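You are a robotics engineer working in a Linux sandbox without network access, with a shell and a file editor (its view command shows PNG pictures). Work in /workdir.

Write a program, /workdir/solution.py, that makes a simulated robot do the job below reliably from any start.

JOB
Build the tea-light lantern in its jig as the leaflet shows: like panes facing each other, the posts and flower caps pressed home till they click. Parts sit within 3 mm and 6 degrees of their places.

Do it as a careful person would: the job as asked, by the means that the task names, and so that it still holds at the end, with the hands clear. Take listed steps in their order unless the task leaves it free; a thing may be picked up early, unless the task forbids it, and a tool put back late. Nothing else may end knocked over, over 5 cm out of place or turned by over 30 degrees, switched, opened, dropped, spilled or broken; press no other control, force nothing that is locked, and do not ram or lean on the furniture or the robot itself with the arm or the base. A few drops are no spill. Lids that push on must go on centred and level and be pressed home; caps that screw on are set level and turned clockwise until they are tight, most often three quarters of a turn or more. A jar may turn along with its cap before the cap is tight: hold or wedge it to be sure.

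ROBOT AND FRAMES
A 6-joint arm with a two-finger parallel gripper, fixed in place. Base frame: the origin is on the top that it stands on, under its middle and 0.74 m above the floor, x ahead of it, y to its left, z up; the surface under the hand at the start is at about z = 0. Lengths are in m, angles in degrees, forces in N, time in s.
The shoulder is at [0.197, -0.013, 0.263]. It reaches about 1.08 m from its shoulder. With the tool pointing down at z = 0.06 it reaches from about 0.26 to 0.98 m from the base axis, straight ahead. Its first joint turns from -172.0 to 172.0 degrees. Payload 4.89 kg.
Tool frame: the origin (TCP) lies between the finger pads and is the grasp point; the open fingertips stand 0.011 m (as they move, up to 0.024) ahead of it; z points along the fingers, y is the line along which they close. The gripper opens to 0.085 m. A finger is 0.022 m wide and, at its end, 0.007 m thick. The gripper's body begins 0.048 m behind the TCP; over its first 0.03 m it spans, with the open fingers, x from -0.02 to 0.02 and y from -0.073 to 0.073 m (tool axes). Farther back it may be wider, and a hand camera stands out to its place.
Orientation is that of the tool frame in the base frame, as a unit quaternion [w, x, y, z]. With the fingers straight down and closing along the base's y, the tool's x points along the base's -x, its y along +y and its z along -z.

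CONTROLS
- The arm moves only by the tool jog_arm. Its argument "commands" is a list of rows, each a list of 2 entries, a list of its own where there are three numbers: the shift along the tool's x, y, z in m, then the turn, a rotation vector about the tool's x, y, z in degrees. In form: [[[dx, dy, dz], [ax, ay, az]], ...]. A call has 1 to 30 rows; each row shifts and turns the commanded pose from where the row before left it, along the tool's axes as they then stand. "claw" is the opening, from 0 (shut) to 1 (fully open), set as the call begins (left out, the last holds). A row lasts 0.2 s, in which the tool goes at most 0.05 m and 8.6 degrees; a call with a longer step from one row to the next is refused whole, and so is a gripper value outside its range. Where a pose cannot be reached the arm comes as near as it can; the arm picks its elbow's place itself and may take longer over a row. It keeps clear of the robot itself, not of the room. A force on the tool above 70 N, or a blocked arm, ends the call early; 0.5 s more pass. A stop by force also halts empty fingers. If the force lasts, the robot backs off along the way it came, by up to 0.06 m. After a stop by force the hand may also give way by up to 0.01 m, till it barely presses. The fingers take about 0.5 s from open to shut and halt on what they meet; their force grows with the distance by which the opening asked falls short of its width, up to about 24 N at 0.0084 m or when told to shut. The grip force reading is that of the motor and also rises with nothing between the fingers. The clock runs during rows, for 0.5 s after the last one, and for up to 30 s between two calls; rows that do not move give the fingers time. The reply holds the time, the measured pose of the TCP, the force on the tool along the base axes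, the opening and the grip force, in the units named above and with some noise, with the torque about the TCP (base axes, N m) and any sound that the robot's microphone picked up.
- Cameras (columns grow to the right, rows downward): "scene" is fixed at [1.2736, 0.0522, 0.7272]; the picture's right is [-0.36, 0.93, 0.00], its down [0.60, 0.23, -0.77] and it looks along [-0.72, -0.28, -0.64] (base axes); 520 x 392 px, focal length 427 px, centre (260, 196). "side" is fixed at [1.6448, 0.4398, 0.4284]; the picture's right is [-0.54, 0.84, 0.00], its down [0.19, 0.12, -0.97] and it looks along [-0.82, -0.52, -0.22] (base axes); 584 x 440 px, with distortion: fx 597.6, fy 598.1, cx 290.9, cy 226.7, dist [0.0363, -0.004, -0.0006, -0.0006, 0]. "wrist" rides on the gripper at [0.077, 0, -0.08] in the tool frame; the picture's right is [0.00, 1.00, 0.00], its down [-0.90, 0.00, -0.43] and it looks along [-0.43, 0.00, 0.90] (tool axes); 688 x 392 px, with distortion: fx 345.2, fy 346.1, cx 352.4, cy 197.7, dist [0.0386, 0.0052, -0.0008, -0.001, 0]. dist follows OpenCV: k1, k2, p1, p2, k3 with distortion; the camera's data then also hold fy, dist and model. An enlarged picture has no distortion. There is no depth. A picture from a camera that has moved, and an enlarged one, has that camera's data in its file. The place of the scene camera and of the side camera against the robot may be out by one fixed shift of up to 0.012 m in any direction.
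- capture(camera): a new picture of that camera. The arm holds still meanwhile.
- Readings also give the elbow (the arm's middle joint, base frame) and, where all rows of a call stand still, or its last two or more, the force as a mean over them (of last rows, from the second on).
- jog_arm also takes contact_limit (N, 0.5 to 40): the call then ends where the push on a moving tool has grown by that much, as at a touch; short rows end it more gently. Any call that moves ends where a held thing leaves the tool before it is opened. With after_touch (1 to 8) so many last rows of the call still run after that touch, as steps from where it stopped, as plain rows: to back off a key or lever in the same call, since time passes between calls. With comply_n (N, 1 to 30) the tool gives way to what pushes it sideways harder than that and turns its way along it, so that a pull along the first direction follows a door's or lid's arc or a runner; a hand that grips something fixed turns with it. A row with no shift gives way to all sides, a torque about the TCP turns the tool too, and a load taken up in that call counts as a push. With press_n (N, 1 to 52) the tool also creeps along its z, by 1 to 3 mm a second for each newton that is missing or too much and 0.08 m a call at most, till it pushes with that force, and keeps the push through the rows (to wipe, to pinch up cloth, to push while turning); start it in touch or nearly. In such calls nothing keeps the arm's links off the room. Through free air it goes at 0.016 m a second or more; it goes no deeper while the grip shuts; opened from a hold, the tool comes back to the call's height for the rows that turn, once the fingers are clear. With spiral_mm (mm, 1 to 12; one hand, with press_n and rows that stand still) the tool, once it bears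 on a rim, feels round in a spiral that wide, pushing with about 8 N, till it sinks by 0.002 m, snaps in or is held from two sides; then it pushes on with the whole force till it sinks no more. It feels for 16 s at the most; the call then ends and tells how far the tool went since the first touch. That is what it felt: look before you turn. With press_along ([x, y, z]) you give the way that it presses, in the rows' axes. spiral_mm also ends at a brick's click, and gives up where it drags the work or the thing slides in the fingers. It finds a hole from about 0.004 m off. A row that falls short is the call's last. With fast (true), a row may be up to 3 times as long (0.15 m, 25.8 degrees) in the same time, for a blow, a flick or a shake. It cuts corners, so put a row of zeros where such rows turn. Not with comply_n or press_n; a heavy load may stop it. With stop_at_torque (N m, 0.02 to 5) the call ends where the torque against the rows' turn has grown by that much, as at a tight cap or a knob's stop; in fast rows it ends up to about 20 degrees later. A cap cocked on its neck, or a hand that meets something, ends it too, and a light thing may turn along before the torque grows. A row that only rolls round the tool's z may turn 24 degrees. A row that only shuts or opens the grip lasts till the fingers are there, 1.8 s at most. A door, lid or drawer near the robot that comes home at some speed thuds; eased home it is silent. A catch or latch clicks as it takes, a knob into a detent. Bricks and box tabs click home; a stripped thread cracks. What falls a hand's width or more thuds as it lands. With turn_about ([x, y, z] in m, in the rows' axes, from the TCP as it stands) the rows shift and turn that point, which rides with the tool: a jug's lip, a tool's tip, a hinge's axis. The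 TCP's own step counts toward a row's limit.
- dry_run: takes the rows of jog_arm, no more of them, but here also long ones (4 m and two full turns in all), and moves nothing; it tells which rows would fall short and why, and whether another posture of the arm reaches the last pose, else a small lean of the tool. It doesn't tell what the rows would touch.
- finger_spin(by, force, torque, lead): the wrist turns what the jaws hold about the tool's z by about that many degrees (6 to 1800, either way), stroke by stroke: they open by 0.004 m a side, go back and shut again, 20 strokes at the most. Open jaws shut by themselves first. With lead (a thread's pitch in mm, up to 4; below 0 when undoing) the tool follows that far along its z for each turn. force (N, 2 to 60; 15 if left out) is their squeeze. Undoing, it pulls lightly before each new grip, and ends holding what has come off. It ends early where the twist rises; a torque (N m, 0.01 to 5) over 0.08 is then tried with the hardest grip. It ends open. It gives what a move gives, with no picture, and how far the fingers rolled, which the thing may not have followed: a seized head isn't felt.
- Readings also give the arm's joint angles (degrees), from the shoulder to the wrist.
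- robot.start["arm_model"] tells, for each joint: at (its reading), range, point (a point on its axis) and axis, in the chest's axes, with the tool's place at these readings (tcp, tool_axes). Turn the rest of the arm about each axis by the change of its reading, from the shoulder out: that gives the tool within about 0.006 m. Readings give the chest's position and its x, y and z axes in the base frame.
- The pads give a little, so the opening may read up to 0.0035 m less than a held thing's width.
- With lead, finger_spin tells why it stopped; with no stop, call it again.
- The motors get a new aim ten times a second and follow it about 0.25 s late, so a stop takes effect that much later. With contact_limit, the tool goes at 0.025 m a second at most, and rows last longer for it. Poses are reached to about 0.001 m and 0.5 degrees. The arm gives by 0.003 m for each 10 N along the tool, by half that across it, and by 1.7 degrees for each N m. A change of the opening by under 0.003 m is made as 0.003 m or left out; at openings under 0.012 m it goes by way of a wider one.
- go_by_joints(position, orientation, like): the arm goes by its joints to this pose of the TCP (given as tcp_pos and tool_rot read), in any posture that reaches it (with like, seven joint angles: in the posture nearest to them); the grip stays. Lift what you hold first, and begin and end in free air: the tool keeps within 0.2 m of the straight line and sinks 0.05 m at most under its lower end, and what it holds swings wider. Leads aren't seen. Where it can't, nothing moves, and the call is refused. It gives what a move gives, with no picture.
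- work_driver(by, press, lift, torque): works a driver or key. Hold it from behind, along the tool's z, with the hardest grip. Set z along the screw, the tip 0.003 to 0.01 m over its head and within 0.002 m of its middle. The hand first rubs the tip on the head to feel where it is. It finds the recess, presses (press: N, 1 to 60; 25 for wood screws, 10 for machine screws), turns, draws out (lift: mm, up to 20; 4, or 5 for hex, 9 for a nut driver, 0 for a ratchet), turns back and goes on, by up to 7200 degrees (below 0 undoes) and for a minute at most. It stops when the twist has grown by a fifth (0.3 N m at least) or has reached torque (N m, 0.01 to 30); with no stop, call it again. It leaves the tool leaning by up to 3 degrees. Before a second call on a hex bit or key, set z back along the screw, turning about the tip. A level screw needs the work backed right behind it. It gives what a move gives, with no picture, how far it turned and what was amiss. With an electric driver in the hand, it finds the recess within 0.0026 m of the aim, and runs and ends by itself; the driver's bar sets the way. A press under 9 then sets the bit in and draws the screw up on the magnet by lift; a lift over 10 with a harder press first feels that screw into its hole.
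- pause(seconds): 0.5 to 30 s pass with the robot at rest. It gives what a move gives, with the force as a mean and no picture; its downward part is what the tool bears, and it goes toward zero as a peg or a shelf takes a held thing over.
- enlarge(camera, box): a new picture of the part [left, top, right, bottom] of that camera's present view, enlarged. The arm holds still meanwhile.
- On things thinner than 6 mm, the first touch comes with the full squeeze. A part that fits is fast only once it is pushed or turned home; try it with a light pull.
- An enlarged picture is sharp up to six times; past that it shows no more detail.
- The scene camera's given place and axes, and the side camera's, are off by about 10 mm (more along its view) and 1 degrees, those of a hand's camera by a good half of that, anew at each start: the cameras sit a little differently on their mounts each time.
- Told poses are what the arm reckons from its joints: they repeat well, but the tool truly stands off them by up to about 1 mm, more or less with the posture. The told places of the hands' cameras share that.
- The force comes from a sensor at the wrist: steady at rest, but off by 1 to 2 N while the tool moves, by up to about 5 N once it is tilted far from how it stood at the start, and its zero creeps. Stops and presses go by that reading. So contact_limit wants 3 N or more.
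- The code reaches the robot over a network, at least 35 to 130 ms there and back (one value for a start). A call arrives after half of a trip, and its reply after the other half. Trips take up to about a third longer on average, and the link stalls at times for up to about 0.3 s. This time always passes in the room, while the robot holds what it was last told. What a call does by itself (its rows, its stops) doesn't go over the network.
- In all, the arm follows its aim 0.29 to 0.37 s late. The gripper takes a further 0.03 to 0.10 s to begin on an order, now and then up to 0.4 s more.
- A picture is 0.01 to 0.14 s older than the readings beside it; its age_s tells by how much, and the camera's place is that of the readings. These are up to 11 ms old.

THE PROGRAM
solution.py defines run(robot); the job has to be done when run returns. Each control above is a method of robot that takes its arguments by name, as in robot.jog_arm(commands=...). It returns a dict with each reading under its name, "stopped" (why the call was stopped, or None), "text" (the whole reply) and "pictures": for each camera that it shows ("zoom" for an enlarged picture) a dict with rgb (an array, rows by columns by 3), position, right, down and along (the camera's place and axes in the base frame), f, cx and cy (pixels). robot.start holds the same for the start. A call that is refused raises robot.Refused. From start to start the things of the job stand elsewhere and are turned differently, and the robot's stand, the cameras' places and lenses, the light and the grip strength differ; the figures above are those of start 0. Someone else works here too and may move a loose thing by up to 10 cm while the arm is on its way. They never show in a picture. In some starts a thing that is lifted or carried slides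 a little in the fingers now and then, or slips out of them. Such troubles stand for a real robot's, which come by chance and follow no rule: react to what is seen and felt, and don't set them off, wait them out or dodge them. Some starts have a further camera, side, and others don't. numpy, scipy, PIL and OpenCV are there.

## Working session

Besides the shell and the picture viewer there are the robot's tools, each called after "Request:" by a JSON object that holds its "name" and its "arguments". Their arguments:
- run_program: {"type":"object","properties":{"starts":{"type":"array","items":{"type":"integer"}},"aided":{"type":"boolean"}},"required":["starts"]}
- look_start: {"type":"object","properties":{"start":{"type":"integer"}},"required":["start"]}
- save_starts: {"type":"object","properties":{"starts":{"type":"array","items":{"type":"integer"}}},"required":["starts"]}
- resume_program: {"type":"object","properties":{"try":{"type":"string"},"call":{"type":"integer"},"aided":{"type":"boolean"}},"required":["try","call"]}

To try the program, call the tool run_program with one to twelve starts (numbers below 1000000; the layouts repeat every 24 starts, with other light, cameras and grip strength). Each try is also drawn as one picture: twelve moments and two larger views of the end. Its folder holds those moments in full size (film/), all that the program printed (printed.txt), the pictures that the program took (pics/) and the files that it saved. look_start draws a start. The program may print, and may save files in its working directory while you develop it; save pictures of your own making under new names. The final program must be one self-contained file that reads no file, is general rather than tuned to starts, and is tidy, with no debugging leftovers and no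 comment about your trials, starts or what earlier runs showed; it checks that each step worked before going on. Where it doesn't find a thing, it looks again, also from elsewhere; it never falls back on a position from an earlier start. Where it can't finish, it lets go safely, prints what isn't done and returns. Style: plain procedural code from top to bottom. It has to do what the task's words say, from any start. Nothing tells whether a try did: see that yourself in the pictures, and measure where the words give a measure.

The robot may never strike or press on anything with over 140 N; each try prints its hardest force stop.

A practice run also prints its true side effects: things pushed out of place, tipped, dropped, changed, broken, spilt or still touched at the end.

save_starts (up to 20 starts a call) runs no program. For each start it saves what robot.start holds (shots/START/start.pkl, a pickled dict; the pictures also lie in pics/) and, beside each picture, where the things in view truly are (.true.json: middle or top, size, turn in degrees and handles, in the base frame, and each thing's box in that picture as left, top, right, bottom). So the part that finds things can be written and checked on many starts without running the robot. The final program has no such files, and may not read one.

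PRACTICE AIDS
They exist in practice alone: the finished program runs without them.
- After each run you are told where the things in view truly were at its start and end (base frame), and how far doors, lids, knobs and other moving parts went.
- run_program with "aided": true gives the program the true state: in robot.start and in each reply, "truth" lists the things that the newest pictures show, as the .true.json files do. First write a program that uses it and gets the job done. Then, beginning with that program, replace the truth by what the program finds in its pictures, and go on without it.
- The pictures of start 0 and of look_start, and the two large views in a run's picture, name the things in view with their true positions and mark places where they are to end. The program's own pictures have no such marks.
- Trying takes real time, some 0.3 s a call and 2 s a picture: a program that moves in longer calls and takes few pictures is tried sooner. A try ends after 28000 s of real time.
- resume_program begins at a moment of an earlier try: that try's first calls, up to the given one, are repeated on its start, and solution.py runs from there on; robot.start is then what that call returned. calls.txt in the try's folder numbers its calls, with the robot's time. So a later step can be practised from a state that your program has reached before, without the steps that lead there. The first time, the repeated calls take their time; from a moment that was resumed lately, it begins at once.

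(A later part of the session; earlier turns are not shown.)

```bash
cd /workdir && cat src/10_base.py src/20_edges.py src/25_search.py
```

```text
"""Build the tea-light lantern: cup, tea light, posts, panes, roof frame and flower caps.

Things are found by their colours, measured by their edges with the wrist camera, measured again
in the hand, set in by feel, and looked at once more. Lengths are in m, angles in degrees.
"""
import cv2
import numpy as np
from scipy.ndimage import gaussian_filter1d
from scipy.optimize import least_squares
from scipy.spatial.transform import Rotation

UP = np.array([0.0, 0.0, 1.0])

# The arm: first joint's axis, shoulder height, link lengths and wrist offsets.
AXIS, SHOULDER_Z = np.array([0.06, 0.0, 0.0]), 0.263
UPPER_ARM, FOREARM, SIDE_OFFSET, WRIST_LINK, TOOL_LENGTH = 0.425, 0.392, 0.134, 0.100, 0.242
FULL_OPENING = 0.0852

# Its base plate and its mast as boxes: a point, half length, half width, bottom and top.
BODY = [((0, -0.035, 0), (0.152, 0.185, 0, 0.098)), ((-0.1, -0.18, 0), (0.036, 0.036, 0, 1.5))]

# The wrist camera's nominal place, and its right, down and along axes, in the tool frame.
LENS_AT = np.array([0.077, 0.0, -0.079])
LENS_AXES = Rotation.from_matrix(np.array([[0, 1, 0], [-0.9028, 0, -0.43], [-0.43, 0, 0.9028]]).T).as_matrix()

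now = {}      # the robot, its readings, its aim, its load, and the trail of the part that is on its way
known = {}    # the poses of the things that have been found
seen_in = {}  # the wrist picture in which each of them was last found
waiting = {}  # for each kind of part, the places in its stand that are still filled
built = []    # the parts that are set in


class Trouble(Exception):
    """A step has not worked."""


# ---------------------------------------------------------------- poses (4 x 4 matrices)

def pose(position=(0, 0, 0), turn=(0, 0, 0)):
    """The pose at a position with a rotation vector; of several rows, as many poses."""
    T = np.zeros(np.broadcast(position, turn).shape[:-1] + (4, 4))
    T[..., :3, :3], T[..., :3, 3], T[..., 3, 3] = Rotation.from_rotvec(turn, degrees=True).as_matrix(), position, 1
    return T


def spin(yaw):
    return pose(turn=yaw * UP)


def shifted(T, shift):
    moved = T.copy()
    moved[:3, 3] += shift
    return moved


def raised(T, height):
    return shifted(T, height * UP)


def inverse(T):
    return np.linalg.inv(T)


def carry(T, points):
    return np.asarray(points, float) @ T[..., :3, :3].swapaxes(-1, -2) + (T[:3, 3] if T.ndim == 2 else T[:, None, :3, 3])


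def turn_of(T):
    return Rotation.from_matrix(T[:3, :3]).as_rotvec(degrees=True)


def gap(A, B):
    return np.linalg.norm(A[:3, 3] - B[:3, 3])


def angle_between(A, B):
    return np.linalg.norm(turn_of(inverse(A) @ B))


def wrap(angle):
    return (angle + 180) % 360 - 180


def hand(position, heading, tilt=0.0):
    """Fingers down, the camera facing the heading, then the fingertips swung that way by tilt, which lowers the camera."""
    return pose(position, heading * UP) @ pose(turn=(0, 180 - tilt, 0))


def grid(*axes):
    return np.stack(np.meshgrid(*axes, indexing="ij"), -1).reshape(-1, len(axes)).astype(float)


def copies(points, places):
    return (np.reshape(places, (-1, 1, 3)) + points).reshape(-1, 3)


# ---------------------------------------------------------------- moving the tool

def read(reply):
    w, x, y, z = reply["tool_rot"]
    now["at"] = pose(reply["tcp_pos"], Rotation.from_quat([x, y, z, w]).as_rotvec(degrees=True))
    now["width"] = reply["gripper_width"]
    now["clicked"] = now.get("clicked") or any(word in str(reply.get("heard")) for word in ("snap", "click"))
    return reply


def line(A, B, step=0.045):
    turn = turn_of(inverse(A) @ B)
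    count = int(max(1, np.ceil(gap(A, B) / step), np.ceil(np.linalg.norm(turn) / 8.3)))
    return [shifted(A @ pose(turn=turn * k), (B - A)[:3, 3] * k) for k in np.arange(1, count + 1) / count]


def move(*poses, step=0.045, rest=0, opening=None, **options):
    """Take the tool through these poses, then stand still for some rows. Tells if it was stopped."""
    rows, last = [], now["aim"]
    for goal in poses:
        for T in line(last, goal, step):
            change, last = inverse(last) @ T, T
            rows.append([change[:3, 3].tolist(), turn_of(change).tolist()])
    rows += [[[0, 0, 0], [0, 0, 0]]] * rest
    if opening is not None:
        options["claw"] = min(1.0, opening / FULL_OPENING)
    for first in range(0, len(rows), 30):
        stopped = read(now["robot"].jog_arm(commands=rows[first:first + 30], **options))["stopped"]
        if stopped:
            break
    on_aim = not stopped and gap(last, now["at"]) < 0.0008 and angle_between(last, now["at"]) < 0.5
    now["aim"] = last if on_aim else now["at"]
    if now["load"]:
        now["trail"][1:] = [now["at"][:3, 3]]
        if "left the tool" in str(stopped) or now["width"] < 0.001:
            now["load"] = None
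            raise Trouble("it slipped out of the fingers")
    return bool(stopped)


def fingertip(opening):
    """How far the fingertips stand ahead of the TCP at an opening."""
    return np.interp(opening, [0, 0.02, 0.032, 0.047, 0.06, 0.072, 0.085],
                     [0.0238, 0.0237, 0.023, 0.0215, 0.019, 0.016, 0.011])


# ---------------------------------------------------------------- pictures

def view_of(picture, tool=None):
    """A picture with its camera's told pose; for the wrist camera, with the tool's pose too."""
    view = dict(picture, told=pose(picture["position"]))
    view["told"][:3, :3] = Rotation.from_matrix(np.c_[picture["right"], picture["down"], picture["along"]]).as_matrix()
    if tool is not None:
        view["tool"] = pose(tool[:3, 3])
        view["tool"][:3, :3] = view["told"][:3, :3] @ LENS_AXES.T
    return view


def lens(view, mount=None):
    """The pose of a view's camera; mount is how the wrist camera sits off its nominal place."""
    if "tool" not in view:
        return view["told"]
    T = pose(LENS_AT)
    T[:3, :3] = LENS_AXES
    return view["tool"] @ T @ (now["mount"] if mount is None else mount)


def project(view, points, camera=None):
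    d = carry(inverse(lens(view) if camera is None else camera), points)
    depth = np.maximum(d[..., 2], 1e-3)
    x, y = d[..., 0] / depth, d[..., 1] / depth
    if "dist" in view:
        k1, k2, p1, p2, k3 = view["dist"]
        r = np.minimum(x * x + y * y, 4.0)
        g = 1 + r * (k1 + r * (k2 + r * k3))
        x, y = x * g + 2 * p1 * x * y + p2 * (r + 2 * x * x), y * g + p1 * (r + 2 * y * y) + 2 * p2 * x * y
    return np.stack([view["f"] * x + view["cx"] - 0.5, view.get("fy", view["f"]) * y + view["cy"] - 0.5], -1)


def in_picture(view, pixels):
    return np.all((pixels > 3) & (pixels < np.array(view["rgb"].shape[1::-1]) - 4), -1)


def snap(around=None, margin=0.008):
    """A wrist picture, enlarged round these points if any are given."""
    robot = now["robot"]
    if around is not None:
        frame = dict(now["frame"], tool=now["at"])
        pixels = project(frame, around)
        pad = margin * frame["f"] / np.linalg.norm(np.mean(around, 0) - lens(frame)[:3, 3])
        size = np.array(frame["rgb"].shape[1::-1], float)
        low, high = pixels.min(0) - pad, pixels.max(0) + pad
        half = size * np.clip(((high - low) / size).max(), 1 / 6, 1) / 2
        if half[0] < 0.45 * size[0]:
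            middle = np.clip((low + high) / 2, half + 0.01, size - half - 0.01)
            reply = robot.enlarge(camera="wrist", box=[*(middle - half).tolist(), *(middle + half).tolist()])
            return view_of(reply["pictures"]["zoom"], now["at"])
    now["frame"] = robot.capture(camera="wrist")["pictures"]["wrist"]
    return view_of(now["frame"], now["at"])


# ---------------------------------------------------------------- measuring things by their edges
# A row of an edge model is a point on an edge, the edge's direction, the way out across it, two
# directions that must face the camera (or zeros), and the colour that falls off on the way out.

BRIGHT, WARM, YELLOW, ANY = np.array([[0.4, 0.4, 0.2], [1.0, -0.6, -0.4], [0.4, 0.6, -0.7], [0, 0, 0]])
PINK, ORANGE, BLUE = np.array([[1.0, -1.0, 0.0], [0.8, -0.5, -0.6], [-0.6, -0.3, 0.9]])
ALWAYS, SIDE_SEEN, SIDE_HIDDEN = 0, 1, -1


def edge(start, end, out, colour, count=8, facing=(0, 0, 0), also_facing=(0, 0, 0)):
    start, end = np.array([start, end], float)
    along = (end - start) / np.linalg.norm(end - start)
    points = start + np.outer((np.arange(count) + 0.5) / count, end - start)
    return np.c_[points, np.tile(np.r_[along, out, facing, also_facing, colour], (count, 1))]


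def oblong(middle, half_x, half_y, colour, count=8, when=ALWAYS, part=0.8):
    rows = []
    for out in np.array([[1, 0, 0], [0, 1, 0], [-1, 0, 0], [0, -1, 0]]):
        centre = middle + out * [half_x, half_y, 0]
        reach = np.cross(UP, out) * [half_x, half_y, 0] * part
        rows.append(edge(centre - reach, centre + reach, out, colour, count, when * out))
    return np.vstack(rows)


def box_outline(middle, halves, colour):
    """The edges of a box where a face that is seen meets one that is hidden."""
    rows, faces = [], np.vstack([np.eye(3), -np.eye(3)])
    for seen in faces:
        for hidden in faces:
            centre, reach = middle + (seen + hidden) * halves, 0.85 * np.cross(seen, hidden) * halves
            if np.linalg.norm(reach) > 0.01:
                rows.append(edge(centre - reach, centre + reach, hidden, colour, 12, seen, -hidden))
    return np.vstack(rows)


def circle(middle, radius, colour, count=32, when=ALWAYS):
    angle = (np.arange(count) + 0.5) * 2 * np.pi / count
    out = np.c_[np.cos(angle), np.sin(angle), 0 * angle]
    return np.c_[middle + radius * out, np.cross(UP, out), out, when * out, 0 * out, np.tile(colour, (count, 1))]


def placed(T, model):
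    turned = (model[:, 3:15].reshape(-1, 3) @ T[:3, :3].T).reshape(-1, 12)
    return np.c_[carry(T, model[:, :3]), turned, model[:, 15:]]


def all_round(model, turn=90):
    both = np.vstack([model, placed(np.diag([1.0, -1, 1, 1]), model)])
    return np.vstack([placed(spin(yaw), both) for yaw in range(0, 360, turn)])


def shown(view, camera, model):
    """The rows of a model that face the camera: their pixels, the way out across them, and the pixels per m."""
    points = model[:, :3]
    sight = camera[:3, 3] - points
    pixels = project(view, points, camera)
    along, out = (project(view, points + 1e-4 * model[:, k:k + 3], camera) - pixels for k in (3, 6))
    across = along[:, ::-1] * [1, -1] / (np.linalg.norm(along, axis=1, keepdims=True) + 1e-12)
    across *= np.where(np.sum(across * out, 1, keepdims=True) < 0, -1, 1)
    facing = np.minimum(np.sum(model[:, 9:12] * sight, 1), np.sum(model[:, 12:15] * sight, 1)) >= 0
    rows = np.flatnonzero(facing & in_picture(view, pixels))
    return rows, pixels[rows], across[rows], view["f"] / np.median(np.abs(sight @ camera[:3, 2]))


def contrast(fall, colours):
    """How strongly falls of red, green and blue (last axis) show edges of these colours."""
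    return np.where(colours.any(-1), np.sum(fall * colours, -1), 0.6 * np.linalg.norm(fall, axis=-1))


def find_edges(view, camera, model, reach):
    """Where a model's edges show within reach of their places: the rows found, their pixels and
    normals, the pixels per m, and how many rows ought to show."""
    rows, pixels, across, scale = shown(view, camera, model)
    if not len(rows):
        return rows, pixels, across, scale, 0
    width = np.clip(reach * scale, 2.0, 60.0)
    steps = np.arange(-width - 2, width + 2.01, 0.5)
    image, each, along = view["rgb"].astype(np.float32), np.arange(len(rows)), across[:, ::-1] * [1, -1]
    profile = np.mean([cv2.remap(image, np.float32((pixels + k * along)[:, None] + steps[:, None] * across[:, None]),
                                 None, cv2.INTER_LINEAR, borderMode=cv2.BORDER_REPLICATE) for k in range(-2, 3)], 0)
    slope = contrast(-2 * gaussian_filter1d(profile, 2.0, axis=1, order=1), model[rows, None, 15:])
    best = (slope * (1 - 0.4 * (steps / width) ** 2))[:, 4:-4].argmax(1) + 4
    for _ in range(2):
        before, peak, after = (slope[each, best + k] for k in (-1, 0, 1))
        best = np.clip(best + (after > peak) - (before > peak), 1, len(steps) - 2)
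    before, peak, after = (slope[each, best + k] for k in (-1, 0, 1))
    offset = steps[best] + 0.25 * (before - after) / np.minimum(before - 2 * peak + after, -1e-6)
    clear = (peak > 1.5) & (peak >= before) & (peak >= after)
    return rows[clear], (pixels + offset[:, None] * across)[clear], across[clear], scale, len(rows)


def change(values):
    """The pose of three shifts in mm and three turns."""
    return pose(values[..., :3] / 1000, values[..., 3:6])


def scan(view, model, T, tries, grain):
    """Of these changes of a pose, which lie about a grain apart, how well each shows the edges."""
    rows, _, across, scale = shown(view, lens(view), placed(T, model))
    pixels = project(view, carry(T @ change(tries), model[rows, :3]))
    image = cv2.GaussianBlur(view["rgb"].astype(np.float32), (0, 0), max(0.7, 0.3 * grain * scale))
    last = np.array(image.shape[1::-1]) - 1
    inside, outside = (np.clip(np.rint(pixels + side * max(1, 0.5 * grain * scale) * across), 0, last).astype(int) for side in (-1, 1))
    fall = image[inside[..., 1], inside[..., 0]] - image[outside[..., 1], outside[..., 0]]
    return np.tanh(np.maximum(contrast(fall, model[rows, 15:]), 0) / 15).sum(1) / max(1, len(rows))


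def rough_fits(views, model, T, spans):
    """For each view, the change of a pose within these spans at which the edges show best, and its grain.
    The views have to agree unless the mount is in doubt too."""
    levers = [np.linalg.norm(np.delete(model[:, :3], axis, 1), axis=1).max() for axis in range(3)]
    for grain in np.arange(0.001, 0.01, 0.0005):
        steps = np.r_[[1000 * grain] * 3, np.degrees(grain / np.array(levers))]
        if np.prod(2 * (spans[:6] // steps) + 1) < 6000:
            break
    tries = grid(*(step * np.arange(-(span // step), span // step + 1) for span, step in zip(spans, steps)))
    evidence = np.array([scan(view, model, T, tries, grain) for view in views])
    if len(spans) == 6:
        evidence[:] = evidence.mean(0)
    return tries[np.argmax(evidence - 0.015 * np.sum((tries / np.maximum(spans[:6], 1e-6)) ** 2, 1), 1)], grain


def fit(views, model, T, spans):
    """Lay an edge model on the views. spans are how far its pose may be off along (mm) and about its
    own axes; six more of them fit the wrist camera's mount too. Gives the pose, the share of the
    edges that lie where it puts them, and the mount."""
    spans = np.array(spans, float)
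    starts, grain = rough_fits(views, model, T, spans)
    values, free = np.r_[np.mean(starts, 0), np.zeros(6)], np.flatnonzero(spans)

    def varied(trial):
        values[free] = trial
        return T @ change(values[:6]), now["mount"] @ change(values[6:])

    def misses(trial):
        moved, mount = varied(trial)
        parts = [np.sum((project(view, carry(moved, model[rows, :3]), lens(view, mount)) - pixels) * across, 1) / scale * 1000
                 for view, (rows, pixels, across, scale, _) in zip(views, found)]
        return np.concatenate(parts + [np.repeat(0.1 * trial / spans[free], 50)])

    guesses, mount = [T @ change(start) for start in starts], now["mount"]
    for reach in np.geomspace(1.3 * grain, 0.0007, 3):
        found = [find_edges(view, lens(view, mount), placed(guess, model), reach) for view, guess in zip(views, guesses)]
        if sum(len(rows) for rows, *_ in found) < 8:
            return T, 0.0, now["mount"]
        result = least_squares(misses, values[free], loss="cauchy", f_scale=200 * reach, xtol=1e-3, ftol=1e-4)
        moved, mount = varied(result.x)
        guesses = [moved] * len(views)
    limit = np.concatenate([np.full(len(rows), max(0.25 * min(2, len(views)), 600 / scale)) for rows, _, _, scale, _ in found])
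    return moved, np.sum(np.abs(result.fun[:len(limit)]) < limit) / sum(count for *_, count in found), mount


def measure(model, T, spans):
    """Take a close picture and lay a model on it. Gives its pose, the share of its edges that show, and the view."""
    view = snap(carry(T, model[:, :3]), 0.003 + max(spans[:3]) / 1000)
    return *fit([view], model, T, spans)[:2], view


# ---------------------------------------------------------------- finding things by their colours
# A colour is the mean and spread of log red/green, log blue/green and log brightness, each taken
# against the table's own. A look is a list of patches: the colours that some points may (or may not) show.

COLOURS = {"table": ((0.00, 0.00, 0.00), (0.10, 0.08, 0.35)), "dark": ((0.57, -0.22, -0.50), (0.10, 0.08, 0.28)),
           "wood": ((0.44, -0.29, 0.15), (0.07, 0.09, 0.25)), "post": ((0.58, -0.39, -0.15), (0.07, 0.09, 0.35)),
           "brass": ((0.56, -1.00, -0.35), (0.11, 0.28, 0.55)), "pink": ((0.66, 0.09, 0.27), (0.13, 0.07, 0.30)),
           "orange": ((0.82, -0.70, -0.05), (0.12, 0.20, 0.35)), "blue": ((-0.10, 0.45, -0.25), (0.16, 0.17, 0.40)),
           "white": ((0.31, 0.00, 0.35), (0.06, 0.06, 0.25)), "red": ((1.20, 0.10, -0.20), (0.30, 0.14, 0.45)),
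           "gleam": ((0.30, -0.46, 0.36), (0.05, 0.16, 0.20)), "robot": ((0.26, 0.01, -0.80), (0.06, 0.06, 0.40))}


def colour_maps(view):
    """For each colour, how surely each pixel shows it. The panes' colours are spread, as they show edge-on."""
    if "maps" not in view:
        red, green, blue = np.moveaxis(np.log(cv2.GaussianBlur(view["rgb"].astype(np.float32), (0, 0), 0.6) + 10), 2, 0)
        shade = np.stack([red - green, blue - green, (red + green + blue) / 3], -1)
        table = (shade[..., 0] < -0.12) & (np.abs(shade[..., 1]) < 0.18)
        if table.mean() > 0.02:
            now["table"] = np.median(shade[table], 0)
        shade -= now.get("table", (-0.3, 0.0, 4.9))
        odds = {name: (1 + np.sum(((shade - mean) / spread) ** 2, -1) / 6) ** -4.5
                for name, (mean, spread) in COLOURS.items()}
        total = sum(odds.values()) + 0.003
        view["maps"] = {name: cv2.dilate(np.float32(odds[name] / total), np.ones((5, 5) if name in ("orange", "blue") else (1, 1)))
                        for name in odds}
    return view["maps"]


def likeness(view, look, poses):
    """How well a thing at each of these poses would match the view, from 0 to 1."""
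    maps, camera = colour_maps(view), lens(view)
    score = np.ones(len(poses))
    for colours, points in look:
        alive = np.flatnonzero(score > 0.02)
        chance = np.minimum(1, sum(maps[name] for name in colours.split() if name != "not"))
        chance = np.pad(1 - chance if colours.startswith("not") else chance, 1, constant_values=0.2)
        pixels = np.rint(project(view, carry(poses[alive], points), camera))
        columns, rows = np.clip(pixels + 1, 0, np.array(chance.shape[::-1]) - 1).astype(int).T
        score[alive] *= chance[rows, columns].mean(0)
    return np.where(score > 0.02, score, 0) ** (1 / len(look))


def visible(view, look, T):
    """The share of a look that is in the picture and not behind the robot."""
    pixels = project(view, carry(T, np.vstack([points for _, points in look])))
    columns, rows = np.rint(pixels[in_picture(view, pixels)]).astype(int).T
    return np.sum(colour_maps(view)["robot"][rows, columns] < 0.5) / len(pixels)


def search(view, look, period, near, radius, step=0.008):
    """The best match of a look on the table within a radius of a point: its pose and its likeness."""
    def scores(look, places):
        return likeness(view, look, pose(places * [1, 1, 0], places * UP))

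    across = np.arange(-radius, radius + step / 2, step)
    spots = grid(across, across, [0])
    spots = spots[np.linalg.norm(spots, axis=1) <= radius] + [*near[:2], 0]
    spots = spots[scores([(look[0][0], look[0][1][:1])], spots) > 0.3]
    if not len(spots):
        return np.eye(4), 0.0
    places = copies(grid([0], [0], np.arange(0, period or 1, 10)), spots)
    rough = scores([(colours, points[::1 + len(points) // 12]) for colours, points in look], places)
    places = places[np.argsort(-rough)[:100]]
    for keep, shrink in ((12, 2), (4, 4), (2, 8), (1, 16)):
        places = places[np.argsort(-scores(look, places))[:keep]]
        moves = grid([-1, 0, 1], [-1, 0, 1], [-1, 0, 1] if period else [0]) * [step, step, 10] / shrink
        places = copies(np.vstack([moves, 2 * moves]), places)
    fine = scores(look, places)
    x, y, yaw = places[fine >= fine.max() - 0.002].mean(0)
    return pose((x, y, 0), yaw * UP), fine.max()


def likeness_in_all(views, look, poses):
    return np.prod([0.1 + 0.9 * likeness(view, look, poses) for view in views], 0) ** (1 / len(views))


def search_in_space(views, look, attitudes, near, vacant):
    """The best few poses of a look in several views: at vacant places round a point, and leaning away
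    from one of these attitudes by up to 60 degrees."""
    def scores(poses):
        upright = np.max(poses[:, 2, :3] @ attitudes[:, 2, :3].T, 1) > 0.5
        return likeness_in_all(views, look, poses) * upright * vacant(poses[:, :3, 3])

    colours, points = look[0]
    across, dice, count = np.arange(-0.18, 0.18, 0.005), np.random.default_rng(0), 15000
    spots = grid(near[0] + across, near[1] + across, np.arange(0.002, 0.16, 0.005))
    weights = likeness_in_all(views, [(colours, np.zeros((1, 3)))], pose(spots)) ** 6 / (spots[:, 2] + 0.02)
    spots = dice.choice(spots, 3 * count, p=weights / weights.sum())
    poses = (pose(spots[np.argsort(~vacant(spots))[:count]], dice.normal(0, 8, (count, 3)))
             @ pose(turn=dice.uniform(0, 360, (count, 1)) * UP) @ dice.choice(attitudes, count) @ pose(-dice.choice(points, count)))
    poses = poses[np.argsort(-scores(poses))[:80]]
    for spread in np.geomspace(0.4, 0.02, 20):
        moves = dice.normal(size=(30, 6)) * ([1000 * np.abs(points).max()] * 3 + [40] * 3) * np.linspace(0, spread, 30)[:, None]
        tries = poses[:, None] @ change(moves)
        poses = tries[np.arange(len(poses)), scores(tries.reshape(-1, 4, 4)).reshape(len(poses), -1).argmax(1)]
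    best = []
    for T in poses[np.argsort(-scores(poses))]:
        if all(gap(T, other) > 0.01 for other in best):
            best.append(T)
    return best[:6]


def ring(radius, z, count=16):
    return circle(z * UP, radius, ANY, count)[:, :3]


def disc(radius, z):
    return np.vstack([z * UP, ring(radius / 2, z, 7), ring(radius, z)])


def outline(half_x, half_y, z):
    return oblong(z * UP, half_x, half_y, ANY, 11, part=1.0)[:, :3]
```

```bash
cd /workdir && cat src/30_models.py src/40_plan.py
```

```text
# ---------------------------------------------------------------- the parts
# A part's frame lies in the middle of its underside, a post's at its shoulder. The frames of the
# foot, the stands and the leaflet lie on the table, the leaflet's under its lower edge.

FOOT_TOP, PITCH, POST_HEIGHT, PEG_TIP = 0.027, 0.048, 0.098, 0.107
CORNERS = PITCH * np.array([[1, 1, 0], [-1, 1, 0], [-1, -1, 0], [1, -1, 0]])
SHEET, FACE = pose(turn=(63.2, 0, 0)), pose((0, 0, 0.048), (90, 0, 0))

RING_EDGES = np.vstack([circle(0.0312 * UP, 0.0229, -YELLOW), circle(0.0312 * UP, 0.0271, YELLOW)])
SOCKET_EDGES = oblong(FOOT_TOP * UP, 0.0061, 0.0061, -BRIGHT, 5)
CUP_EDGES = np.vstack([circle(0.011 * UP, 0.0225, YELLOW, 48), circle(0.011 * UP, 0.0207, -BRIGHT, 32)])
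LIGHT_EDGES = circle(0.016 * UP, 0.0183, PINK, 48)
CAP_EDGES = circle(0.0065 * UP, 0.01255, (0, -0.5, 1), 40)
RIB_EDGES = all_round(np.vstack([edge((0.009, 0.0045, POST_HEIGHT), (0.009, 0.0085, POST_HEIGHT), (1, 0, 0), ANY, 3, UP),
                                 edge((0.004, 0.0045, POST_HEIGHT), (0.004, 0.0085, POST_HEIGHT), (-1, 0, 0), BRIGHT, 4, UP)]))
POST_EDGES = np.vstack([RIB_EDGES, all_round(np.vstack([
    edge((0.009, 0.009, 0.003), (0.009, 0.009, 0.09), (0, 1, 0), ANY, 8, (1, 0, 0)),
    edge((0.009, 0.0022, 0.003), (0.009, 0.0022, 0.088), (0, -1, 0), BRIGHT, 6, (1, 0, 0)),
    edge((0.009, 0.0022, 0.094), (0.009, 0.004, POST_HEIGHT), (0, -1, 0), BRIGHT, 4, (1, 0, 0)),
    edge((0.009, 0.0066, 0), (0.009, 0.0082, 0), -UP, ANY, 8, (1, 0, 0))]))])
TENON_EDGES = all_round(np.vstack([edge((0.006, 0.006, -0.011), (0.006, 0.006, -0.002), (0, 1, 0), ANY, 5, (1, 0, 0)),
                                   edge((0.006, 0, -0.012), (0.006, 0.005, -0.012), -UP, ANY, 5, (1, 0, 0))]))
ROOF_EDGES = np.vstack([oblong(0.012 * UP, 0.066, 0.066, ANY, 10, SIDE_HIDDEN), oblong(0 * UP, 0.066, 0.066, ANY, 10, SIDE_SEEN),
                        oblong(0.012 * UP, 0.036, 0.036, ANY, 10, SIDE_SEEN), oblong(0 * UP, 0.036, 0.036, ANY, 10, SIDE_HIDDEN)]
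                       + [circle(corner + 0.0195 * UP, 0.0128, BRIGHT, 20) for corner in CORNERS])

# size: half length, half width, bottom and top.  turn: after how many degrees it fits again.
# width: between the pads.  sides: where along its y it may be held.  low: the fingertips' height on it.
# inset: how far up the pads its middle lies.  hover, lift: what clears it, and what clears its neighbours.
# entry: how high over its seat it begins to go in.  short: how far over its seat it may be let go.
# play: how far off its seat it may look at the end.  press: the height of its top, if it has to click.
# waiting, held, seated: how far it may be off in each state, along (mm) and about its own axes.
PARTS = {
    "cup": dict(edges=CUP_EDGES, size=(0.0225, 0.0225, 0, 0.011), turn=15, width=0.045, sides=[0], low=0.003, inset=0.005,
                hover=0.033, lift=0.04, entry=0.0042, short=0.003, play=0.0025, press=None,
                waiting=(8, 8, 0, 0, 0, 0), held=(2, 1, 6, 5, 15, 0), seated=(8, 8, 0, 0, 0, 0)),
    "tea light": dict(edges=LIGHT_EDGES, size=(0.019, 0.019, 0, 0.016), turn=15, width=0.038, sides=[0], low=0.005, inset=0.005,
                      hover=0.036, lift=0.04, entry=0.009, short=0.007, play=0.0028, press=None,
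                      waiting=(8, 8, 0, 0, 0, 0), held=(2, 1, 6, 5, 15, 0), seated=(8, 8, 0, 0, 0, 0)),
    "post": dict(edges=POST_EDGES, size=(0.009, 0.009, -0.012, PEG_TIP), turn=90, width=0.018, sides=[0], low=0.061, inset=0.02,
                 hover=0.071, lift=0.13, entry=0.012, short=0.004, play=0.002, press=PEG_TIP,
                 waiting=(6, 6, 0, 0, 0, 5), held=(0.5, 0.9, 45, 0.4, 7, 1), seated=(8, 8, 0, 0, 0, 0)),
    "pane": dict(size=(0.0425, 0.0015, 0, 0.096), turn=180, width=0.003, sides=[0], low=0.072, inset=0.014,
                 hover=0.049, lift=0.11, entry=PEG_TIP, short=0.012, play=0.002, press=None,
                 waiting=(6, 6, 0, 2.5, 0, 5), held=(0.5, 0.5, 25, 0.3, 3.5, 0.5), seated=(0, 8, 0, 0, 0, 1.5)),
    "roof frame": dict(edges=ROOF_EDGES, size=(0.066, 0.066, 0, 0.012), turn=90, width=0.03, sides=[-0.051, 0.051], low=0.002,
                       inset=0.005, hover=0.035, lift=0.04, entry=0.009, short=0.004, play=0.0018, press=None,
                       waiting=(6, 6, 0, 0, 0, 4), held=(2, 1, 6, 5, 3, 0.5), seated=(8, 8, 0, 0, 0, 0)),
    "cap": dict(edges=CAP_EDGES, size=(0.016, 0.016, 0, 0.006), turn=15, width=0.031, sides=[0], low=-0.005, inset=0.005,
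                hover=0.036, lift=0.03, entry=0.005, short=0.008, play=0.002, press=0.006,
                waiting=(6, 6, 0, 0, 0, 0), held=(0.3, 0.5, 8, 15, 5, 0), seated=(8, 8, 0, 0, 0, 0))}

# The jig's plate, its fences and the foot in it, as boxes.
JIG = [(0.093, 0.093, 0, 0.009), (0.081, 0.045, 0, 0.021), (0.045, 0.081, 0, 0.021), (0.067, 0.067, 0, FOOT_TOP)]

# The stands' half length, half width and height, and the places of the parts in them.
STANDS = {"post": (0.11, 0.03, 0.020), "pane": (0.115, 0.052, 0.026), "cap": (0.105, 0.03, 0.016)}
SLOTS = {"post": grid(0.055 * np.arange(-1.5, 2), [0], [0.020]), "pane": grid([-0.0575, 0.0575], [-0.0285, 0.0285], [0.006]),
         "cap": grid(0.052 * np.arange(-1.5, 2), [0], [0.023])}

# The jig is screwed to a table in a corner. From the jig, facing the leaflet: the wall behind, the
# wall to the right, and the strip at the back where odds and ends stand, as boxes.
SURROUNDINGS = [((0, 1.45, 0), (3, 1, -1, 3)), ((1.78, 0, 0), (1, 3, -1, 3)), ((0, 0.4, 0), (0.8, 0.07, 0, 0.2))]


def pane_edges(colour):
    """The edges of a pane seen end on: in its stand, in the fingers, and between the posts."""
    top = all_round(edge((0, 0.0015, 0.096), (0.04, 0.0015, 0.096), (0, 1, 0), colour, 7), 180)
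    sides = all_round(edge((0.0425, 0.0015, 0.025), (0.0425, 0.0015, 0.094), (0, 1, 0), colour, 8, (1, 0, 0)), 180)
    *end, bottom = (edge((-0.0425, -0.0006, z), (-0.0425, 0.0006, z), (-1, 0, 0), shade, 10, (facing, 0, 0))
                    for z, shade, facing in ((0.096, ANY, -1), (0.096, colour, 1), (0, colour, -1)))
    return dict(edges=np.vstack([top, sides, *end, placed(spin(180), np.vstack(end))]),
                held_edges=np.vstack([top, sides, *end, bottom]), seated_edges=top,
                outline=box_outline(0.048 * UP, (0.0425, 0.0015, 0.048), colour))


def step(kind, seat, **details):
    return dict(PARTS[kind], kind=kind, seat=seat, **details)


# The leaflet's steps, with each part's seat in the foot's frame.
STEPS = ([step("cup", pose(FOOT_TOP * UP)), step("tea light", pose((FOOT_TOP + 0.002) * UP))]
         + [step("post", pose(corner + FOOT_TOP * UP)) for corner in CORNERS]
         + [step("pane", spin(yaw) @ pose((0, PITCH, FOOT_TOP)), colour=name, **pane_edges(colour))
            for name, colour, yaws in (("orange", ORANGE, (0, 180)), ("blue", BLUE, (90, 270))) for yaw in yaws]
         + [step("roof frame", pose((FOOT_TOP + POST_HEIGHT) * UP))]
         + [step("cap", pose(corner + (FOOT_TOP + POST_HEIGHT + 0.016) * UP)) for corner in CORNERS])


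def middle_of(part):
    return np.mean(part["size"][2:]) * UP


def look_of(name):
    """The look of a thing or of its stand, and after how many degrees it looks the same again."""
    if name == "foot":
        return [("dark", np.vstack([disc(0.014, FOOT_TOP), outline(0.035, 0.035, FOOT_TOP)])),
                ("dark", outline(0.062, 0.062, FOOT_TOP)), ("wood", outline(0.087, 0.087, 0.009)),
                ("table", outline(0.106, 0.106, 0.004))], 90
    if name == "leaflet":
        return [("white", carry(SHEET, grid([0, -0.2, -0.1, 0.1, 0.2], [0.004, 0.01], [0]))),
                ("white", carry(SHEET, grid(np.linspace(-0.2, 0.2, 9), np.linspace(0.01, 0.29, 7), [0]))),
                ("white", carry(SHEET, grid([-0.204, 0.204], np.linspace(0.01, 0.29, 9), [0]))),
                ("table wood", grid(np.linspace(-0.2, 0.2, 11), [-0.012], [0])),
                ("table", grid([-0.225, 0.225], [0, 0.02], [0]))], 360
    if name == "cup":
        return [("brass gleam", disc(0.019, 0.008)), ("table wood", ring(0.029, 0.006))], 0
    if name == "tea light":
        return [("pink", disc(0.0155, 0.016)), ("table wood", ring(0.028, 0.010))], 0
    if name == "roof frame":
        return [("table", np.vstack([0.012 * UP, outline(0.027, 0.027, 0.008)])), ("dark", outline(0.04, 0.04, 0.012)),
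                ("dark", outline(0.063, 0.063, 0.012)), ("wood post", copies(disc(0.009, 0.021), CORNERS)),
                ("table", outline(0.075, 0.075, 0.006))], 90
    half_x, half_y, top = STANDS[name]
    colours, points = {"post": ("post dark", grid([-0.005, 0.005], [-0.005, 0.005], [0.035, 0.065, 0.09])),
                       "pane": ("orange blue", grid([-0.038, 0.038], [0], [0.03, 0.05, 0.07, 0.09])),
                       "cap": ("white red pink", disc(0.009, 0.006))}[name]
    return [("wood " + colours, np.vstack([top * UP, outline(half_x - 0.012, half_y - 0.012, top)])),
            (colours, copies(points, waiting[name])), ("wood orange blue", outline(half_x - 0.004, half_y - 0.004, top)),
            ("table orange blue", outline(half_x + 0.010, half_y + 0.010, top / 2))], 360


def lies_of(part):
    """The ways that a part may lie after a fall: its attitudes, its look, its edges and their spans,
    and the turns about its y that leave it looking much the same."""
    kind, upright = part["kind"], [(0, 0, 0)]
    if kind == "cup":
        return [(upright, [("brass gleam", disc(0.019, 0.006)), ("brass gleam", ring(0.02, 0.011)),
                           ("not brass gleam", ring(0.026, 0.009))], CUP_EDGES, (4, 4, 4, 12, 12, 0), [0])]
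    if kind == "tea light":
        return [(upright, [("pink", disc(0.016, 0.016)), ("not pink", ring(0.021, 0.016))], LIGHT_EDGES, (4, 4, 4, 12, 12, 0), [0])]
    if kind == "roof frame":
        return [(upright, look_of(kind)[0][1:4] + [("not dark", outline(0.027, 0.027, 0.008)), ("not dark", outline(0.073, 0.073, 0.006))],
                 ROOF_EDGES, (4, 4, 5, 5, 5, 4), [0])]
    if kind == "cap":
        return [(upright, [("white red pink", disc(0.0105, 0.0065)), ("red pink", disc(0.004, 0.0065)),
                           ("not white red pink", ring(0.0145, 0.004))], CAP_EDGES, (3, 3, 3, 20, 20, 0), [0]),
                ([(180, 0, 0)], [("brass gleam", disc(0.01, 0.004)), ("brass gleam orange", ring(0.0135, 0.001)),
                                 ("not brass gleam orange", ring(0.018, 0.001))], circle(0 * UP, 0.0153, YELLOW, 40), (3, 3, 3, 20, 20, 0), [0])]
    if kind == "post":
        along = grid([0], [0], np.linspace(0.003, 0.095, 8))
        dull, lit = ([(inside + " dark", grid([0], [0], np.linspace(-0.009, 0.103, 15))),
                      (inside, copies(grid([-0.0065, 0.0065], [-0.0065, 0.0065], [0]), along)),
                      (outside, copies(ring(0.017, 0, 4), along)), (outside, grid([0], [0], [-0.017, 0.112]))]
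                     for inside, outside in (("post", "not post"), ("post wood", "not post wood dark")))
        return [(attitudes, look, np.vstack([POST_EDGES, TENON_EDGES]), (3, 3, 6, 4, 4, 30), turns) for attitudes, look, turns
                in ((upright, dull, [0, 0]), ([(0, 90, 0)], dull, [0, 180, 180]), ([(0, 90, 0)], lit, [0, 180, 180]))]
    colour = part["colour"]
    return [(upright + [(0, 90, 0), (90, 0, 0)], [(colour, carry(FACE, outline(0.039, 0.0445, 0))),
                                                  ("not " + colour, carry(FACE, outline(0.048, 0.0535, 0))),
                                                  ("not " + colour, carry(FACE, ring(0.023, 0)))],
             part["outline"], (5, 5, 5, 6, 6, 6), [0, 90, 90])]


def edges_of(name):
    """The edges of a loose thing or of its stand."""
    if name not in STANDS:
        return PARTS[name]["edges"]
    half_x, half_y, top = STANDS[name]
    return np.vstack([oblong(top * UP, half_x, half_y, WARM, 12, SIDE_HIDDEN), oblong(0 * UP, half_x, half_y, WARM, 12, SIDE_SEEN)])


def lantern_edges():
    """The edges that show the foot's pose at the present stage."""
    kinds = [part["kind"] for part in built]
    if "roof frame" in kinds:
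        return placed(built[kinds.index("roof frame")]["seat"], ROOF_EDGES)
    return np.vstack([RING_EDGES] + [placed(pose(corner + FOOT_TOP * UP), RIB_EDGES) if k < kinds.count("post")
                                     else placed(pose(corner), SOCKET_EDGES) for k, corner in enumerate(CORNERS)])


# ---------------------------------------------------------------- choosing poses and ways

def posture(T):
    """For a tool pose: the first and last joints, the stretch from shoulder to wrist, and the arm's links as balls."""
    wrist = T[:3, 3] - TOOL_LENGTH * T[:3, 2]
    x, y, _ = wrist - AXIS
    swing = np.arctan2(y, x) - np.arcsin(min(1.0, SIDE_OFFSET / np.hypot(x, y)))
    out, left = np.array([np.cos(swing), np.sin(swing), 0]), np.array([-np.sin(swing), np.cos(swing), 0])
    link = np.cross(T[:3, 2], left)
    link /= np.linalg.norm(link)
    knuckle = wrist - WRIST_LINK * link
    ahead, above = (knuckle - AXIS) @ out, knuckle[2] - SHOULDER_Z
    stretch = np.hypot(ahead, above) * np.sign(ahead)
    roll = np.arctan2(np.cross(link, -T[:3, 0]) @ T[:3, 2], -link @ T[:3, 0])
    bend = np.arccos(np.clip((stretch ** 2 + UPPER_ARM ** 2 - FOREARM ** 2) / (2 * stretch * UPPER_ARM), -1, 1))
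    rise = np.arctan2(above, ahead) + bend
    elbow = AXIS + SHOULDER_Z * UP + UPPER_ARM * (np.cos(rise) * out + np.sin(rise) * UP)
    links = np.vstack([wrist, knuckle, np.linspace(knuckle - SIDE_OFFSET * left, elbow, 9), elbow + 0.15 * left])
    return np.degrees(swing), np.degrees(roll), stretch, np.c_[links, [0.06] * 11 + [0.08]]


def hand_balls(opening, load=None):
    """Fingers, gripper, camera and any load (a part and its pose) as balls in the tool frame: x, y, z, radius."""
    finger = [(0.007, 0.0035, 0.004, 0.004), (0.007, 0.004, 0.012, 0.004), (0.005, 0.006, 0.021, 0.006),
              (0.005, 0.007, 0.032, 0.007), (0.004, 0.016, 0.052, 0.015)]
    balls = [(x * sx, (opening / 2 + y) * sy, fingertip(opening) - back, radius)
             for x, y, back, radius in finger for sx in (-1, 1) for sy in (-1, 1)]
    balls += [(0, (0.04 + opening / 6) * sy, -0.06, 0.022) for sy in (-1, 1)]
    balls += [(0, 0, -back, 0.042) for back in (0.09, 0.13, 0.17)] + [(0.078, 0, -0.093, 0.03)]
    if load:
        half_x, half_y, bottom, top = load[0]["size"]
        corners = carry(load[1], grid(np.linspace(-half_x, half_x, 5), np.linspace(-half_y, half_y, 5), [bottom, top]))
        balls += np.c_[corners, np.zeros(len(corners))].tolist()
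    return np.array(balls)


def parts_in_place():
    """The kinds and poses of the parts that are built in or waiting."""
    return ([(part["kind"], known["foot"] @ part["seat"]) for part in built]
            + [(kind, known[kind] @ pose(slot)) for kind in PARTS if kind in known for slot in waiting[kind]])


def obstacles(but=None):
    """What stands on the table as boxes (inverse poses, half sizes), leaving out a part at this pose."""
    boxes = [(np.eye(4), (3, 3, -1, 0))] + [(pose(middle), size) for middle, size in BODY]
    if "foot" in known and "leaflet" in known:
        table = max((known["foot"] @ spin(yaw) for yaw in range(0, 360, 90)), key=lambda T: (inverse(T) @ known["leaflet"])[1, 3])
        boxes += [(table @ pose(middle), size) for middle, size in SURROUNDINGS]
    for name, T in known.items():
        if name == "foot":
            boxes += [(T, size) for size in JIG]
        elif name == "leaflet":
            boxes += [(T @ SHEET @ pose((0, 0.15, 0)), (0.225, 0.16, -0.02, 0.008)), (T @ pose((0, 0.14, 0)), (0.22, 0.06, 0, 0.14))]
        elif name in STANDS:
            boxes.append((T, (*STANDS[name][:2], 0, STANDS[name][2])))
    boxes += [(T, PARTS[kind]["size"]) for kind, T in parts_in_place() if but is None or gap(T, but) > 0.001]
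    return (np.array([inverse(T @ pose((low + high) / 2 * UP)) for T, (_, _, low, high) in boxes]),
            np.array([(x, y, (high - low) / 2) for _, (x, y, low, high) in boxes]))


def distances(points, boxes):
    """How far each point (columns) lies outside each box (rows)."""
    frames, halves = boxes
    outside = np.abs(carry(frames, points)) - halves[:, None]
    return np.linalg.norm(np.maximum(outside, 0), axis=2) + np.minimum(outside.max(2), 0)


def room(T, balls, boxes):
    """The distance from each box to the hand and the arm at a tool pose."""
    balls = np.vstack([np.c_[carry(T, balls[:, :3]), balls[:, 3]], posture(T)[3]])
    return (distances(balls[:, :3], boxes) - balls[:, 3]).min(1)


def strain(T):
    """What a tool pose costs for being near the arm's limits; infinite if it is out of reach."""
    swing, roll, stretch, _ = posture(T)
    ahead = (T[:3, 3] - AXIS) @ spin(swing)[:3, 0]
    if not (0.17 < stretch < 0.808 and ahead > 0.16 and abs(roll) < 172 and abs(swing) < 125 and T[2, 2] < -0.4):
        return np.inf
    return max(0, stretch - 0.77, 0.22 - stretch) * 50 + max(0, abs(roll) - 150) / 40


def cost(T, balls, boxes):
    """What a tool pose costs for strain, for crowding, and for the wrist's turn from where it is now."""
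    total = strain(T)
    if total < np.inf:
        distances = room(T, balls, boxes)
        total += np.inf if distances.min() < 0.0005 else 4 * np.sum(np.maximum(0, 1 - distances / 0.02) ** 2)
    return total + abs(posture(T)[1] - posture(now["aim"])[1]) / 400


def cost_from_above(T, balls, boxes):
    """The cost of a tool pose that is reached from above."""
    total = cost(raised(T, 0.002), balls, boxes)
    if total < np.inf and min(room(within_reach(raised(T, height)), balls, boxes).min() for height in (0.05, 0.15)) < 0.002:
        return np.inf
    return total


def easiest(choices):
    """The choice (cost, ...) that costs least, without its cost."""
    best = min(choices, key=lambda choice: choice[0], default=[np.inf])
    if best[0] == np.inf:
        raise Trouble("the hand has no room or reach for it")
    return best[1:]


def within_reach(T):
    """The pose, drawn in or pushed out until the arm reaches it."""
    out = (T[:3, 3] - AXIS) * [1, 1, 0]
    for _ in range(20):
        stretch = posture(T)[2]
        if 0.17 < stretch < 0.808:
            break
        T = shifted(T, out / np.linalg.norm(out) * (0.01 if stretch < 0.5 else -0.01))
    return T


def arc(A, B, bulge):
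    """A way round the base that keeps the last joint inside its range, and swings out by the bulge."""
    def terms(T):
        x, y, z = T[:3, 3] - AXIS
        heading = np.degrees(np.arctan2(-T[0, 1], T[1, 1]))
        swing, roll, _, _ = posture(T)
        rest = turn_of(inverse(hand((0, 0, 0), heading)) @ T)
        return np.array([np.arctan2(y, x), np.hypot(x, y), z, swing - roll + wrap(heading - swing + roll), *rest])

    def between(k):
        bearing, radius, z, heading, *rest = a + (b - a) * k
        radius += bulge * np.sin(np.pi * k)
        return hand(AXIS + [radius * np.cos(bearing), radius * np.sin(bearing), z], heading) @ pose(turn=rest)

    a, b = terms(A), terms(B)
    length = np.linalg.norm((b - a)[:3] * [max(a[1], b[1]), 1, 1]) + 2 * bulge
    count = int(max(1, np.ceil(length / 0.04), np.ceil(np.linalg.norm((b - a)[3:]) / 8)))
    return [within_reach(between(k)) for k in np.arange(1, count + 1) / count]


def way_to(goal, balls):
    """The lowest way to a pose that keeps well clear of everything, or else the least crowded one, if any.
    Longer ways pass above all the parts."""
    ends, boxes, crowded = (now["aim"], goal), obstacles(), []
    at_ends = [room(T, balls, boxes) for T in ends]
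    far = np.hypot(*(goal - ends[0])[:2, 3]) > 0.12
    for height, bulge in grid(np.arange(0.17 if far else 0.05, 0.5, 0.04), [0, 0.08]):
        A, B = (within_reach(raised(T, max(0, height - (carry(T, balls[:, :3])[:, 2] - balls[:, 3]).min()))) for T in ends)
        way = line(ends[0], A) + arc(A, B, bulge) + line(B, goal)
        way = [T for before, T in zip([ends[0]] + way, way) if not np.allclose(before, T, atol=1e-5)]
        free = np.array([room(T, balls, boxes) for T in way + [goal]])
        wish = [np.minimum(*(there + 0.2 * gap(T, end) for end, there in zip(ends, at_ends))) for T in way + [goal]]
        lack = (np.minimum(wish, 0.025) - free).max()
        if lack < 0.003:
            return way
        if np.all(free > np.minimum(0.005, np.minimum(*at_ends)) - 0.003):
            crowded.append((lack, way))
    return easiest(crowded)[0] if crowded else None


def travel(goal, opening=None):
    """Go to a pose through free air and come to rest there."""
    way = way_to(goal, hand_balls(max(now["width"], opening or 0), now["load"]))
    if way is None:
        raise Trouble("the arm has no free way")
    if move(*way, rest=4, opening=opening) or gap(goal, now["at"]) > 0.012:
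        raise Trouble("the arm did not get where it was sent")
```

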